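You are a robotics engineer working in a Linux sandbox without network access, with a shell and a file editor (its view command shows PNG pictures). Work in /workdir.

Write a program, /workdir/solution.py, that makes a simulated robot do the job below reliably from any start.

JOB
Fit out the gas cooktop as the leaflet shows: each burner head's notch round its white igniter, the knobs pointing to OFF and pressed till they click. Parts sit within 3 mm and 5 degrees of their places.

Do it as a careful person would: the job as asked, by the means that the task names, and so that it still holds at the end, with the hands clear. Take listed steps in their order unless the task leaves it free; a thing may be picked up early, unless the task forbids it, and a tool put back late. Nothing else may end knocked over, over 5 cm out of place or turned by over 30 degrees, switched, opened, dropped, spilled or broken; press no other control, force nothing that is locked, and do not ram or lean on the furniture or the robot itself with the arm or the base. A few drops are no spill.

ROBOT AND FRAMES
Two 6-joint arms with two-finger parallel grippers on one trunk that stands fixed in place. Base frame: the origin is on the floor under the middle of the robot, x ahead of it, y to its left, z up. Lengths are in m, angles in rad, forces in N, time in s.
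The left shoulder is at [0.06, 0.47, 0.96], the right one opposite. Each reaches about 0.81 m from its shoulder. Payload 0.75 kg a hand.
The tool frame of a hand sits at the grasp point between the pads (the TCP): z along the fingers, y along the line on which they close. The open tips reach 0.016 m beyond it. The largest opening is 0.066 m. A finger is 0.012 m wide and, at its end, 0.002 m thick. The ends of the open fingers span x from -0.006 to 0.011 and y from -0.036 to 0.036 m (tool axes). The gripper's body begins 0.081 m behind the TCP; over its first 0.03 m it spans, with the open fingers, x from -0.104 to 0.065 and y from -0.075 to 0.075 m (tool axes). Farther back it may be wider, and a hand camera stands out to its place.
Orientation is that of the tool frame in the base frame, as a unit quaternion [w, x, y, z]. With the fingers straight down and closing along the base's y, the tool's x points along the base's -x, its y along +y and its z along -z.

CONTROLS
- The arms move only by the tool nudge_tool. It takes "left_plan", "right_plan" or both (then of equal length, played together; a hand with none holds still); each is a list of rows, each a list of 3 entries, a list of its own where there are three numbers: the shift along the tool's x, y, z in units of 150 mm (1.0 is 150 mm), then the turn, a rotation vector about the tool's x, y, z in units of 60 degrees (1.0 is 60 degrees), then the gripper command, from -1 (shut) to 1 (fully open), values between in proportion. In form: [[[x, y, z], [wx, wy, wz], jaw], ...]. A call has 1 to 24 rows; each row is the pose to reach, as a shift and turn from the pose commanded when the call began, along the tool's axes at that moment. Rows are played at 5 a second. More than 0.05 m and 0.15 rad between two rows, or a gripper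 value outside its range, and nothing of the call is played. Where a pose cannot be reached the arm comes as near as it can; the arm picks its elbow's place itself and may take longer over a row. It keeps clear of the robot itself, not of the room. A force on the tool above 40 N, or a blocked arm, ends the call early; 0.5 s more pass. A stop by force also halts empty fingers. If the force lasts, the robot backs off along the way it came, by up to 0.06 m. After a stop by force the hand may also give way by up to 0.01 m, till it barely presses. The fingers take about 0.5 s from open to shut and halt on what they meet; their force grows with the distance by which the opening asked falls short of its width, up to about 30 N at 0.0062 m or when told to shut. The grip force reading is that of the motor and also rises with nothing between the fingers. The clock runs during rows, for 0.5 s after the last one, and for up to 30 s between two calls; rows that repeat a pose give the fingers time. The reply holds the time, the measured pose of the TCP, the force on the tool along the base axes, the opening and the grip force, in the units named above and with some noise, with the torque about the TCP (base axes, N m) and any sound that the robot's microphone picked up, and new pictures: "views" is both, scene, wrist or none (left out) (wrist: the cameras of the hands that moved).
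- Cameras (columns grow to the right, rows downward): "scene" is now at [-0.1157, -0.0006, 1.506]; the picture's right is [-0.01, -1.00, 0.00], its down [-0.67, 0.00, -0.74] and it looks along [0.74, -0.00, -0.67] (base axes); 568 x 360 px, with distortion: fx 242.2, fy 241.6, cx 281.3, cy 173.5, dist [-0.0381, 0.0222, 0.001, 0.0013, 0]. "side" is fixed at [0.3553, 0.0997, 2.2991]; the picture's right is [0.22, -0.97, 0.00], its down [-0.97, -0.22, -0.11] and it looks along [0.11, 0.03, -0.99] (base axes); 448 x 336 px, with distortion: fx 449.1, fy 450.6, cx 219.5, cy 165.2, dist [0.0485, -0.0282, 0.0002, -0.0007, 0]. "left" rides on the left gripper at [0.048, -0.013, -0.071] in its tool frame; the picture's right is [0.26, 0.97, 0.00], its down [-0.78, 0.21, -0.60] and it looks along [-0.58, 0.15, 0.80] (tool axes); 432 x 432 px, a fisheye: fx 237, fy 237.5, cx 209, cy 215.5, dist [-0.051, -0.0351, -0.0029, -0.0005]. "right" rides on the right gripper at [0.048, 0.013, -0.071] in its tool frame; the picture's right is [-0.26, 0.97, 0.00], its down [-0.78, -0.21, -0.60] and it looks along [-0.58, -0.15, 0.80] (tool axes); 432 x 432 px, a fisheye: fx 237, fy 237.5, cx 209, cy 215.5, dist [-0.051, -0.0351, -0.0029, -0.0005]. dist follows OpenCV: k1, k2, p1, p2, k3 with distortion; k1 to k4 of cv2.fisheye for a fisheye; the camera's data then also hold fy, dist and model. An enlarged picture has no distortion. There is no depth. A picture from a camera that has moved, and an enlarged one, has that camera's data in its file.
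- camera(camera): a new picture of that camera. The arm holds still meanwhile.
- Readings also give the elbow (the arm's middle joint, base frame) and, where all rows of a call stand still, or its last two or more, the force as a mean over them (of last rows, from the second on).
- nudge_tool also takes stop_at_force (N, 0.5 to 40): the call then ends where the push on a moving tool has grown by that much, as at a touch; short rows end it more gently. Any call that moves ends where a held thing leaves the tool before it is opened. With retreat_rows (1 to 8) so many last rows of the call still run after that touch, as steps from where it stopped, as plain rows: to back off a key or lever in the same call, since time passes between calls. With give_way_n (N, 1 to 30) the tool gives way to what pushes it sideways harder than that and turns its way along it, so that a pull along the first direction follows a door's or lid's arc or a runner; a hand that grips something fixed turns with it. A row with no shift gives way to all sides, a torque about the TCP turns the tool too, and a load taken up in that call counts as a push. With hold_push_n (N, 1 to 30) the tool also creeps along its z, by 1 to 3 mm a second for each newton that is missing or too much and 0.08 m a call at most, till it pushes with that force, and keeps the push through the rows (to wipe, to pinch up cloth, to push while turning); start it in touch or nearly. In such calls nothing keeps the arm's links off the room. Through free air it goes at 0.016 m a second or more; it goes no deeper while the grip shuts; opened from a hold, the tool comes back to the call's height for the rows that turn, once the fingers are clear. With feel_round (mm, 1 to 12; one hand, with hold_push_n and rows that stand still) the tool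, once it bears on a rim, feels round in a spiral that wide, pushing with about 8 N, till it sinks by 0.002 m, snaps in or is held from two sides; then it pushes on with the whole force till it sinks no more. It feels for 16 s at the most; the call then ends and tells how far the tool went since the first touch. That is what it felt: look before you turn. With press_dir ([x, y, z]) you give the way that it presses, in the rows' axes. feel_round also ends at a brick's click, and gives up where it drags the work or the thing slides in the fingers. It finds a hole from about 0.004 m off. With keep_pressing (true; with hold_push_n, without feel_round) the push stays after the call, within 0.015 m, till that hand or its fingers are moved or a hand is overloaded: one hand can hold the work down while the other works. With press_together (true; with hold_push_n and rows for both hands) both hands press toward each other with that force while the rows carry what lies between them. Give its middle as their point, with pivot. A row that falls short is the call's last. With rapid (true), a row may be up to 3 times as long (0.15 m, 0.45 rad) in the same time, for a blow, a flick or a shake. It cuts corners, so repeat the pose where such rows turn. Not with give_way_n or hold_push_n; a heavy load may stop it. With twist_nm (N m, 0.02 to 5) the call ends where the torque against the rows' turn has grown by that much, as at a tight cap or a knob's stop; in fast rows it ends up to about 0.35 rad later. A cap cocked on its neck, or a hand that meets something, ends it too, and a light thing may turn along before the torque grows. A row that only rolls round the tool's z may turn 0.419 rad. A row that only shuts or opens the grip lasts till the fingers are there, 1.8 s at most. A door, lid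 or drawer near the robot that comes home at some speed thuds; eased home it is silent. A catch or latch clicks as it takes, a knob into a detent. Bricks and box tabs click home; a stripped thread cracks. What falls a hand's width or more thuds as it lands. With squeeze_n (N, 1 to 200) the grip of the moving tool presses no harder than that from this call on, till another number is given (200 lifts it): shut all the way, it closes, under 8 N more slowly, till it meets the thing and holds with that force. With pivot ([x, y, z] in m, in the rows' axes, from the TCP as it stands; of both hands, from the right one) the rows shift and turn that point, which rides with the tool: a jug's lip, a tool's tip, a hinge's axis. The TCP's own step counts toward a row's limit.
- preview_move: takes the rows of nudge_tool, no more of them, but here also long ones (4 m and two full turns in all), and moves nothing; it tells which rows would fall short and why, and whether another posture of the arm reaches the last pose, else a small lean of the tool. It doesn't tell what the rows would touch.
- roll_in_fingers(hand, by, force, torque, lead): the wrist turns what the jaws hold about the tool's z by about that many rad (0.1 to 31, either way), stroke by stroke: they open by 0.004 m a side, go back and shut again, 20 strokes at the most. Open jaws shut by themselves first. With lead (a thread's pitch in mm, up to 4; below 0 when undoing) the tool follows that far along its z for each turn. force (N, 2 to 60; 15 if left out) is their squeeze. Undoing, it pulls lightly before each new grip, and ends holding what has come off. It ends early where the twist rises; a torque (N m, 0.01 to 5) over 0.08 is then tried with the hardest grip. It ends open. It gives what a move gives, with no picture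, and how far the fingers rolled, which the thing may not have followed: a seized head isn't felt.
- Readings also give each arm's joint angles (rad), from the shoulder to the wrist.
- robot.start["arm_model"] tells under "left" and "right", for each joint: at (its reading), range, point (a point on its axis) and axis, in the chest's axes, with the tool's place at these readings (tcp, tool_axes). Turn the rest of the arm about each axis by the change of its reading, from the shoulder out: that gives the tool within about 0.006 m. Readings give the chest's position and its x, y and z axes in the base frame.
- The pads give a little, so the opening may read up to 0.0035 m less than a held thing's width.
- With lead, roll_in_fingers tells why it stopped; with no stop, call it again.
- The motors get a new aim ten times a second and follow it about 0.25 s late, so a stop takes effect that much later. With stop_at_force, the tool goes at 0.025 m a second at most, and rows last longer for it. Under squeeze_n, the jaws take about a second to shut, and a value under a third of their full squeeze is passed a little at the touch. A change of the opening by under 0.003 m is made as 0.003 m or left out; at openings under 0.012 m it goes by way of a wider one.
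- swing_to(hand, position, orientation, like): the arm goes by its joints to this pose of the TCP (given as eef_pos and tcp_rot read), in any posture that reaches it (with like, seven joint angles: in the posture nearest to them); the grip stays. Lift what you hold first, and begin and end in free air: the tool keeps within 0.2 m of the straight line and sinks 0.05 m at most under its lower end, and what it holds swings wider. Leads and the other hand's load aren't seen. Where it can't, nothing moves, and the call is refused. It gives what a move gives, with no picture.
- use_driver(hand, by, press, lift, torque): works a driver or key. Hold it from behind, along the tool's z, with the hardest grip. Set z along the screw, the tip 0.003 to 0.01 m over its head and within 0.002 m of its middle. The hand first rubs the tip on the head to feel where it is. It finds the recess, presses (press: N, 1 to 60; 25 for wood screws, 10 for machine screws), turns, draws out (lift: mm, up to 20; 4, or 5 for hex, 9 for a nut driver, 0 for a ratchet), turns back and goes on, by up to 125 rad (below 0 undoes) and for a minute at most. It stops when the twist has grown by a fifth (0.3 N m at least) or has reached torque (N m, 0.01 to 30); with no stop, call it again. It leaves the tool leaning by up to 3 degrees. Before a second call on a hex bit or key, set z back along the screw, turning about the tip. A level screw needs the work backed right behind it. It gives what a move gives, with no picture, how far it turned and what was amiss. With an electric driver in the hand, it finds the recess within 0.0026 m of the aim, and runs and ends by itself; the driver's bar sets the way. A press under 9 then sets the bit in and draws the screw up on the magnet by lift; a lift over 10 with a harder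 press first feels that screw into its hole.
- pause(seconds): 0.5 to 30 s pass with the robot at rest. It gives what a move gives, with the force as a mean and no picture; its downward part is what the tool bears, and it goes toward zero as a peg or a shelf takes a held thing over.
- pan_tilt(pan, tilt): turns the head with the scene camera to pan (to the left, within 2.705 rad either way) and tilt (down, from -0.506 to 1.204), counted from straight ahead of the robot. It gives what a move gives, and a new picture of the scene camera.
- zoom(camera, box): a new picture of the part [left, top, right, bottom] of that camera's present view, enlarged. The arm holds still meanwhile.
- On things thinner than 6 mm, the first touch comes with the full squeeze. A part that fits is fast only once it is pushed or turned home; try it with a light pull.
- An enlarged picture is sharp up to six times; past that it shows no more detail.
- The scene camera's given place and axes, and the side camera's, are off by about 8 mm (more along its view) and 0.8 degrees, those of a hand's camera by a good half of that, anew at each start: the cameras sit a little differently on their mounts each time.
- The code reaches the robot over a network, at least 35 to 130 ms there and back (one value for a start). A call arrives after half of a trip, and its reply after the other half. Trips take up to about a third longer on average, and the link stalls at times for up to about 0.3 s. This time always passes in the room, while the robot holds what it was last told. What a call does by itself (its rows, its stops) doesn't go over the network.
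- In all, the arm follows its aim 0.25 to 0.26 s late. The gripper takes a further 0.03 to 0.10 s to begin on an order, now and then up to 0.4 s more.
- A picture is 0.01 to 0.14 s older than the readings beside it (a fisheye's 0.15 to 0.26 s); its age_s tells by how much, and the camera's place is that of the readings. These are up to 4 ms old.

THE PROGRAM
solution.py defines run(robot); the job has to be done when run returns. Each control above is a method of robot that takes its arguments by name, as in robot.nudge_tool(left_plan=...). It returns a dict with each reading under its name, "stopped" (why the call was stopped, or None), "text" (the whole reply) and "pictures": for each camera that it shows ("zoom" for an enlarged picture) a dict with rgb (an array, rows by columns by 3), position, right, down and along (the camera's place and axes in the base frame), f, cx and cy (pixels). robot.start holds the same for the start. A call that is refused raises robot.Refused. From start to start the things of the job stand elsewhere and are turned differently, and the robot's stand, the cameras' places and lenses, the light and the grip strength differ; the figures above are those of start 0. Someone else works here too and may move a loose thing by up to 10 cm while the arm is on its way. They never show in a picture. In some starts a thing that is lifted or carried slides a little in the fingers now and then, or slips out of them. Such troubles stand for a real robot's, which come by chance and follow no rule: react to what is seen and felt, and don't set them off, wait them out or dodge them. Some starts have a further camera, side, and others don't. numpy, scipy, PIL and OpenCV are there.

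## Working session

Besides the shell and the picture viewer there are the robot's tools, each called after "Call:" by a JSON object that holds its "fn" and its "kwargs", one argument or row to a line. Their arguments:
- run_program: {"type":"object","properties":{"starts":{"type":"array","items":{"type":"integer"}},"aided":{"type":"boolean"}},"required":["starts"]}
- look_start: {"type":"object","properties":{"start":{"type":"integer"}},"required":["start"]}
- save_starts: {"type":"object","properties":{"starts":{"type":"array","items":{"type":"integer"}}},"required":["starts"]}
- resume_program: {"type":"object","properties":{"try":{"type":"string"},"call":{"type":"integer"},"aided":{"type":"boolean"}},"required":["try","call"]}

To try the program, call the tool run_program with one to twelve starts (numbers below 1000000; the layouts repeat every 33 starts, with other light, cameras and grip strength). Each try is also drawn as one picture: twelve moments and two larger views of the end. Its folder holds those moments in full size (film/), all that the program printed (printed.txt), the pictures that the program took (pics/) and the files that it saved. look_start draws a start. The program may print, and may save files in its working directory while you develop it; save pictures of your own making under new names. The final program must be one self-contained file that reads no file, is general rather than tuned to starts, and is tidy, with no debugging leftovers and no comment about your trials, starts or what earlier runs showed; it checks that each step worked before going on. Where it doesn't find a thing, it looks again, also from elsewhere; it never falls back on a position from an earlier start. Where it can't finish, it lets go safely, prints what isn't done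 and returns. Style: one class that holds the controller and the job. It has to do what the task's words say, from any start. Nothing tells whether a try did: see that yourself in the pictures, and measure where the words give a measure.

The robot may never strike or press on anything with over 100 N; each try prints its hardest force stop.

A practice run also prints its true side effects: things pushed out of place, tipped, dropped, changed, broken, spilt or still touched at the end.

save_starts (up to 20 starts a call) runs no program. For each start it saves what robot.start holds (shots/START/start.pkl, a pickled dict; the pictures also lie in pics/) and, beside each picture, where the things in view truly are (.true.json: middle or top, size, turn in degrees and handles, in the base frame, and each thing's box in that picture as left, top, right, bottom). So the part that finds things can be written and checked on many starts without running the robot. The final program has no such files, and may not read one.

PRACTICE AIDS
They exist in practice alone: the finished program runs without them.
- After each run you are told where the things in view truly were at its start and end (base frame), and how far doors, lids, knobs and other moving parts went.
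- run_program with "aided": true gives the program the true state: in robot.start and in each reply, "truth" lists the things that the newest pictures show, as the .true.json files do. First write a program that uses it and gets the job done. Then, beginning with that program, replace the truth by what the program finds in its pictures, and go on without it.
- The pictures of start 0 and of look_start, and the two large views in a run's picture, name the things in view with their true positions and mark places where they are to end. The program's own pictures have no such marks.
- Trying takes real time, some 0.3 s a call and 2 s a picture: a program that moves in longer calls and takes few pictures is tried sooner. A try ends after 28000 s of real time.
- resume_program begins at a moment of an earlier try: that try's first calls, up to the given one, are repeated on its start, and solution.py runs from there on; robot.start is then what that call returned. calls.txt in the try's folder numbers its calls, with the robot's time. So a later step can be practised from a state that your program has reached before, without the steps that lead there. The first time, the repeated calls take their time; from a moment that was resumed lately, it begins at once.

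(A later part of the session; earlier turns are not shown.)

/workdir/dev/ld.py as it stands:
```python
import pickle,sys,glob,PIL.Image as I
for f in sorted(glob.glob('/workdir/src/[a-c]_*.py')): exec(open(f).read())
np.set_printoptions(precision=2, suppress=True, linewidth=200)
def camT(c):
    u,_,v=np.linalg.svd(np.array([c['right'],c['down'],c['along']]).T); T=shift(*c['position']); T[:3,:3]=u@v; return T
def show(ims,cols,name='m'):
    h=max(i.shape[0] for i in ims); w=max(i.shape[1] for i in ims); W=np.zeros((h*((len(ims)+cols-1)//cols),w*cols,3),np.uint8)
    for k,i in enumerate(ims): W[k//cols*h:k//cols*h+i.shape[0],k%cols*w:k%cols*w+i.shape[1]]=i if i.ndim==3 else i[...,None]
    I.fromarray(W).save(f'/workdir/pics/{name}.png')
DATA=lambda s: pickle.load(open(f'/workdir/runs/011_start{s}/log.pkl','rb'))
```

View /workdir/pics/m.png

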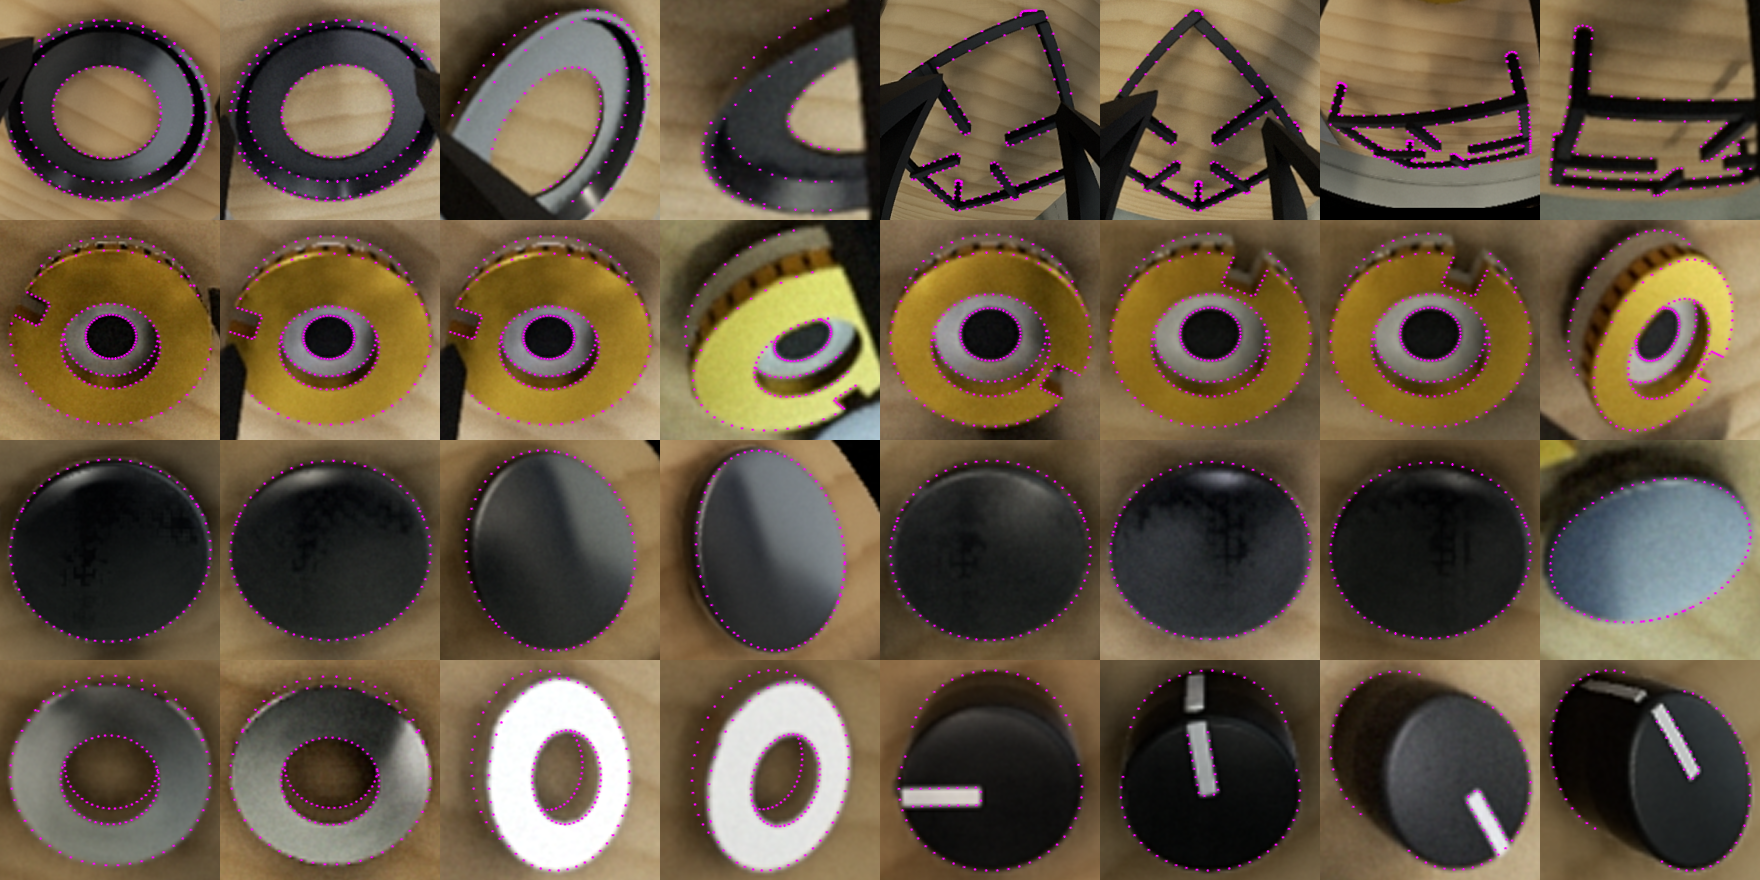

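```bash
cd /workdir
sed -n '/^def run/,$p' runs/008_start0/solution.py | head -50; cut -c1-170 runs/008_start0/printed.txt | head -30
```

```text
def run(robot):
    b=B(robot); h='left'; rng=np.random.default_rng(0)
    np.set_printoptions(precision=1)
    b.go('right',[0.30,-0.35,1.0],DOWN)
    for p,lean in (([0.56,0.22,0.86],0.2),([0.40,0.30,0.84],0.0),([0.61,0.05,0.86],0.6)):
        p=np.array(p); R=ori(azim(h,p),lean); b.go(h,p,R); q0=ik(h,p,R); J=jac(h,q0)
        qm=lambda: canon(h,b.last['left_joint angles'])
        for name in ('cart','joint'):
            E=[];Q=[]
            for k in range(7):
                pt=p+rng.normal(0,0.0015,3); qt=ik(h,pt,R)
                if name=='cart':
                    t=rz(azim(h,p))[:,1]
                    P=[(pt+(t*0.008+[0,0,0.02])*s,R) for s in (1,1,.66,.33,0)]
                elif name=='joint':
                    P=[fk(h,qt+np.radians([1,-2.2,-2,1.5,1.8,1.5])*s) for s in (1,1,.5,0)]
                elif name=='jointslow':
                    P=[fk(h,qt+np.radians([1,-2.2,-2,1.5,1.8,1.5])*s) for s in (1,1,.7,.45,.25,.1,0)]
                elif name=='dither':
                    P=[fk(h,qt+np.radians([.45,1.2,-1.2,.7,.7,.7])*s) for s in (1.5,-1.4,1.25,-1.1,.95,-.8,.65,-.5,.35,0)]
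                elif name=='dither2':
                    P=[fk(h,qt+np.radians([.45,1.2,1.2,.7,-.7,.7])*s) for s in (1.5,-1.4,1.3,-1.2,1.1,-1,.9,-.8,.7,-.6,.5,-.4,.3,0)]
                play(b,h,P); E.append(rz(azim(h,p)).T@(b.pose(h)[0]-pt)*1e3); Q.append(np.degrees(qm()-qt))
            print(name,'mean',np.mean(E[1:],0),'sd',np.std(E[1:],0),'q',np.mean(Q[1:],0),'sd*10',10*np.std(Q[1:],0))
        for j in (0,3,4):
          for prof in ((1,0),(1,1,.5,0),(1,1,.6,.3,.1,0)):
            qc=qm()+np.radians([0,-.45,-.0,0,0,0])*0; qc=ik(h,*b.cmd[h]); E=[]
            for k in range(6):
                q=qc.copy(); q[j]+=rng.normal(0,0.005); d=np.zeros(6); d[j]=np.radians(1.5 if j else 1.0)
                play(b,h,[fk(h,q+d*s) for s in prof]); e=b.pose(h)[0]-fk(h,q)[0]
                E.append(e@J[:3,j]/np.linalg.norm(J[:3,j])*1e3)
            print('single',j,prof,np.array(E))
right t 2.2 cmd [ 0.3 -0.3  1. ] err mm [-0.5  2.  -0.8] deg [ 0.5  0.3 -0.3] F [5.4, 3.4, 1.3] op 0.066 
left t 3.9 cmd [0.6 0.2 0.9] err mm [-4.9  1.   1. ] deg [0.  0.8 0.3] F [-12.7, 6.8, 0.1] op 0.066 
cart mean [2.1 1.8 5.1] sd [0.5 0.6 1.6] q [ 0.3 -0.2 -0.6 -0.5  0.5  0.6] sd*10 [0.7 1.4 1.9 0.5 1.  0.6]
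joint mean [3.  1.7 5.5] sd [0.4 0.4 0.7] q [ 0.2 -0.1 -0.8 -0.1  0.3  0.4] sd*10 [0.7 1.2 1.4 0.9 2.5 1.8]
single 0 (1, 0) [1.8 2.7 1.7 2.  2.9 2.1]
single 0 (1, 1, 0.5, 0) [1.1 1.5 1.2 2.  1.9 1.8]
single 0 (1, 1, 0.6, 0.3, 0.1, 0) [2.1 2.2 2.1 2.3 1.8 2.4]
single 3 (1, 0) [3.  2.5 1.4 1.9 1.2 1.6]
single 3 (1, 1, 0.5, 0) [0.8 1.  2.2 1.8 0.9 1.1]
single 3 (1, 1, 0.6, 0.3, 0.1, 0) [0.1 1.4 1.  1.4 1.  0.7]
single 4 (1, 0) [2.1 0.1 1.4 1.9 1.8 2.3]
single 4 (1, 1, 0.5, 0) [ 1.7  1.1  0.7  0.9 -0.1  1.5]
single 4 (1, 1, 0.6, 0.3, 0.1, 0) [ 0.4  0.9  1.3  0.6 -1.  -0.2]
left t 100.3 cmd [0.4 0.3 0.8] err mm [ 3.3  0.5 -3.7] deg [-0.1  0.2  0.8] F [8.4, -3.6, -2.3] op 0.066 
cart mean [3.7 1.7 4.5] sd [0.2 0.6 0.5] q [ 0.4 -0.4 -0.4 -0.3  0.1  0.5] sd*10 [1.  0.4 0.2 0.  1.2 1. ]
joint mean [4.6 1.4 5.3] sd [0.5 0.5 0.6] q [ 0.2 -0.4 -0.6 -0.1  0.1  0.4] sd*10 [1.  1.  1.3 0.7 1.5 1.9]
single 0 (1, 0) [0.  1.1 1.2 1.  1.  1.8]
single 0 (1, 1, 0.5, 0) [1.9 1.9 1.3 1.4 0.7 1.1]
single 0 (1, 1, 0.6, 0.3, 0.1, 0) [1.8 1.5 1.7 1.6 1.9 1.6]
single 3 (1, 0) [ 0.6  1.   0.2 -0.5  0.6  0.2]
single 3 (1, 1, 0.5, 0) [ 0.3 -0.7 -0.7 -0.3 -0.3 -1. ]
single 3 (1, 1, 0.6, 0.3, 0.1, 0) [ 0.1 -0.5  0.3 -0.3 -0.2  0.4]
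single 4 (1, 0) [-1.5 -0.4  0.2 -1.  -0.2 -0.1]
single 4 (1, 1, 0.5, 0) [ 0.1 -2.1  0.  -0.1 -0.2 -0.3]
single 4 (1, 1, 0.6, 0.3, 0.1, 0) [-1.1 -0.5 -1.2 -1.2 -0.7 -0.7]
left t 198.2 cmd [0.6 0.1 0.9] err mm [-0.5  3.  -2.6] deg [0.2 0.6 0.5] F [-17.1, 12.4, 0.1] op 0.066 
cart mean [1.6 4.  2.2] sd [1.  0.5 4.1] q [ 0.4  0.5 -1.4 -0.2  1.   0.5] sd*10 [0.5 3.2 4.  0.5 2.3 0.5]
joint mean [2.7 2.7 4.8] sd [0.5 0.9 1.5] q [ 0.1  0.4 -1.6  0.4  1.   0.2] sd*10 [0.8 1.5 2.4 1.2 2.1 0.7]
single 0 (1, 0) [3.  3.1 3.8 3.2 2.6 3.3]
single 0 (1, 1, 0.5, 0) [1.8 3.1 2.3 2.9 3.9 3.1]
```

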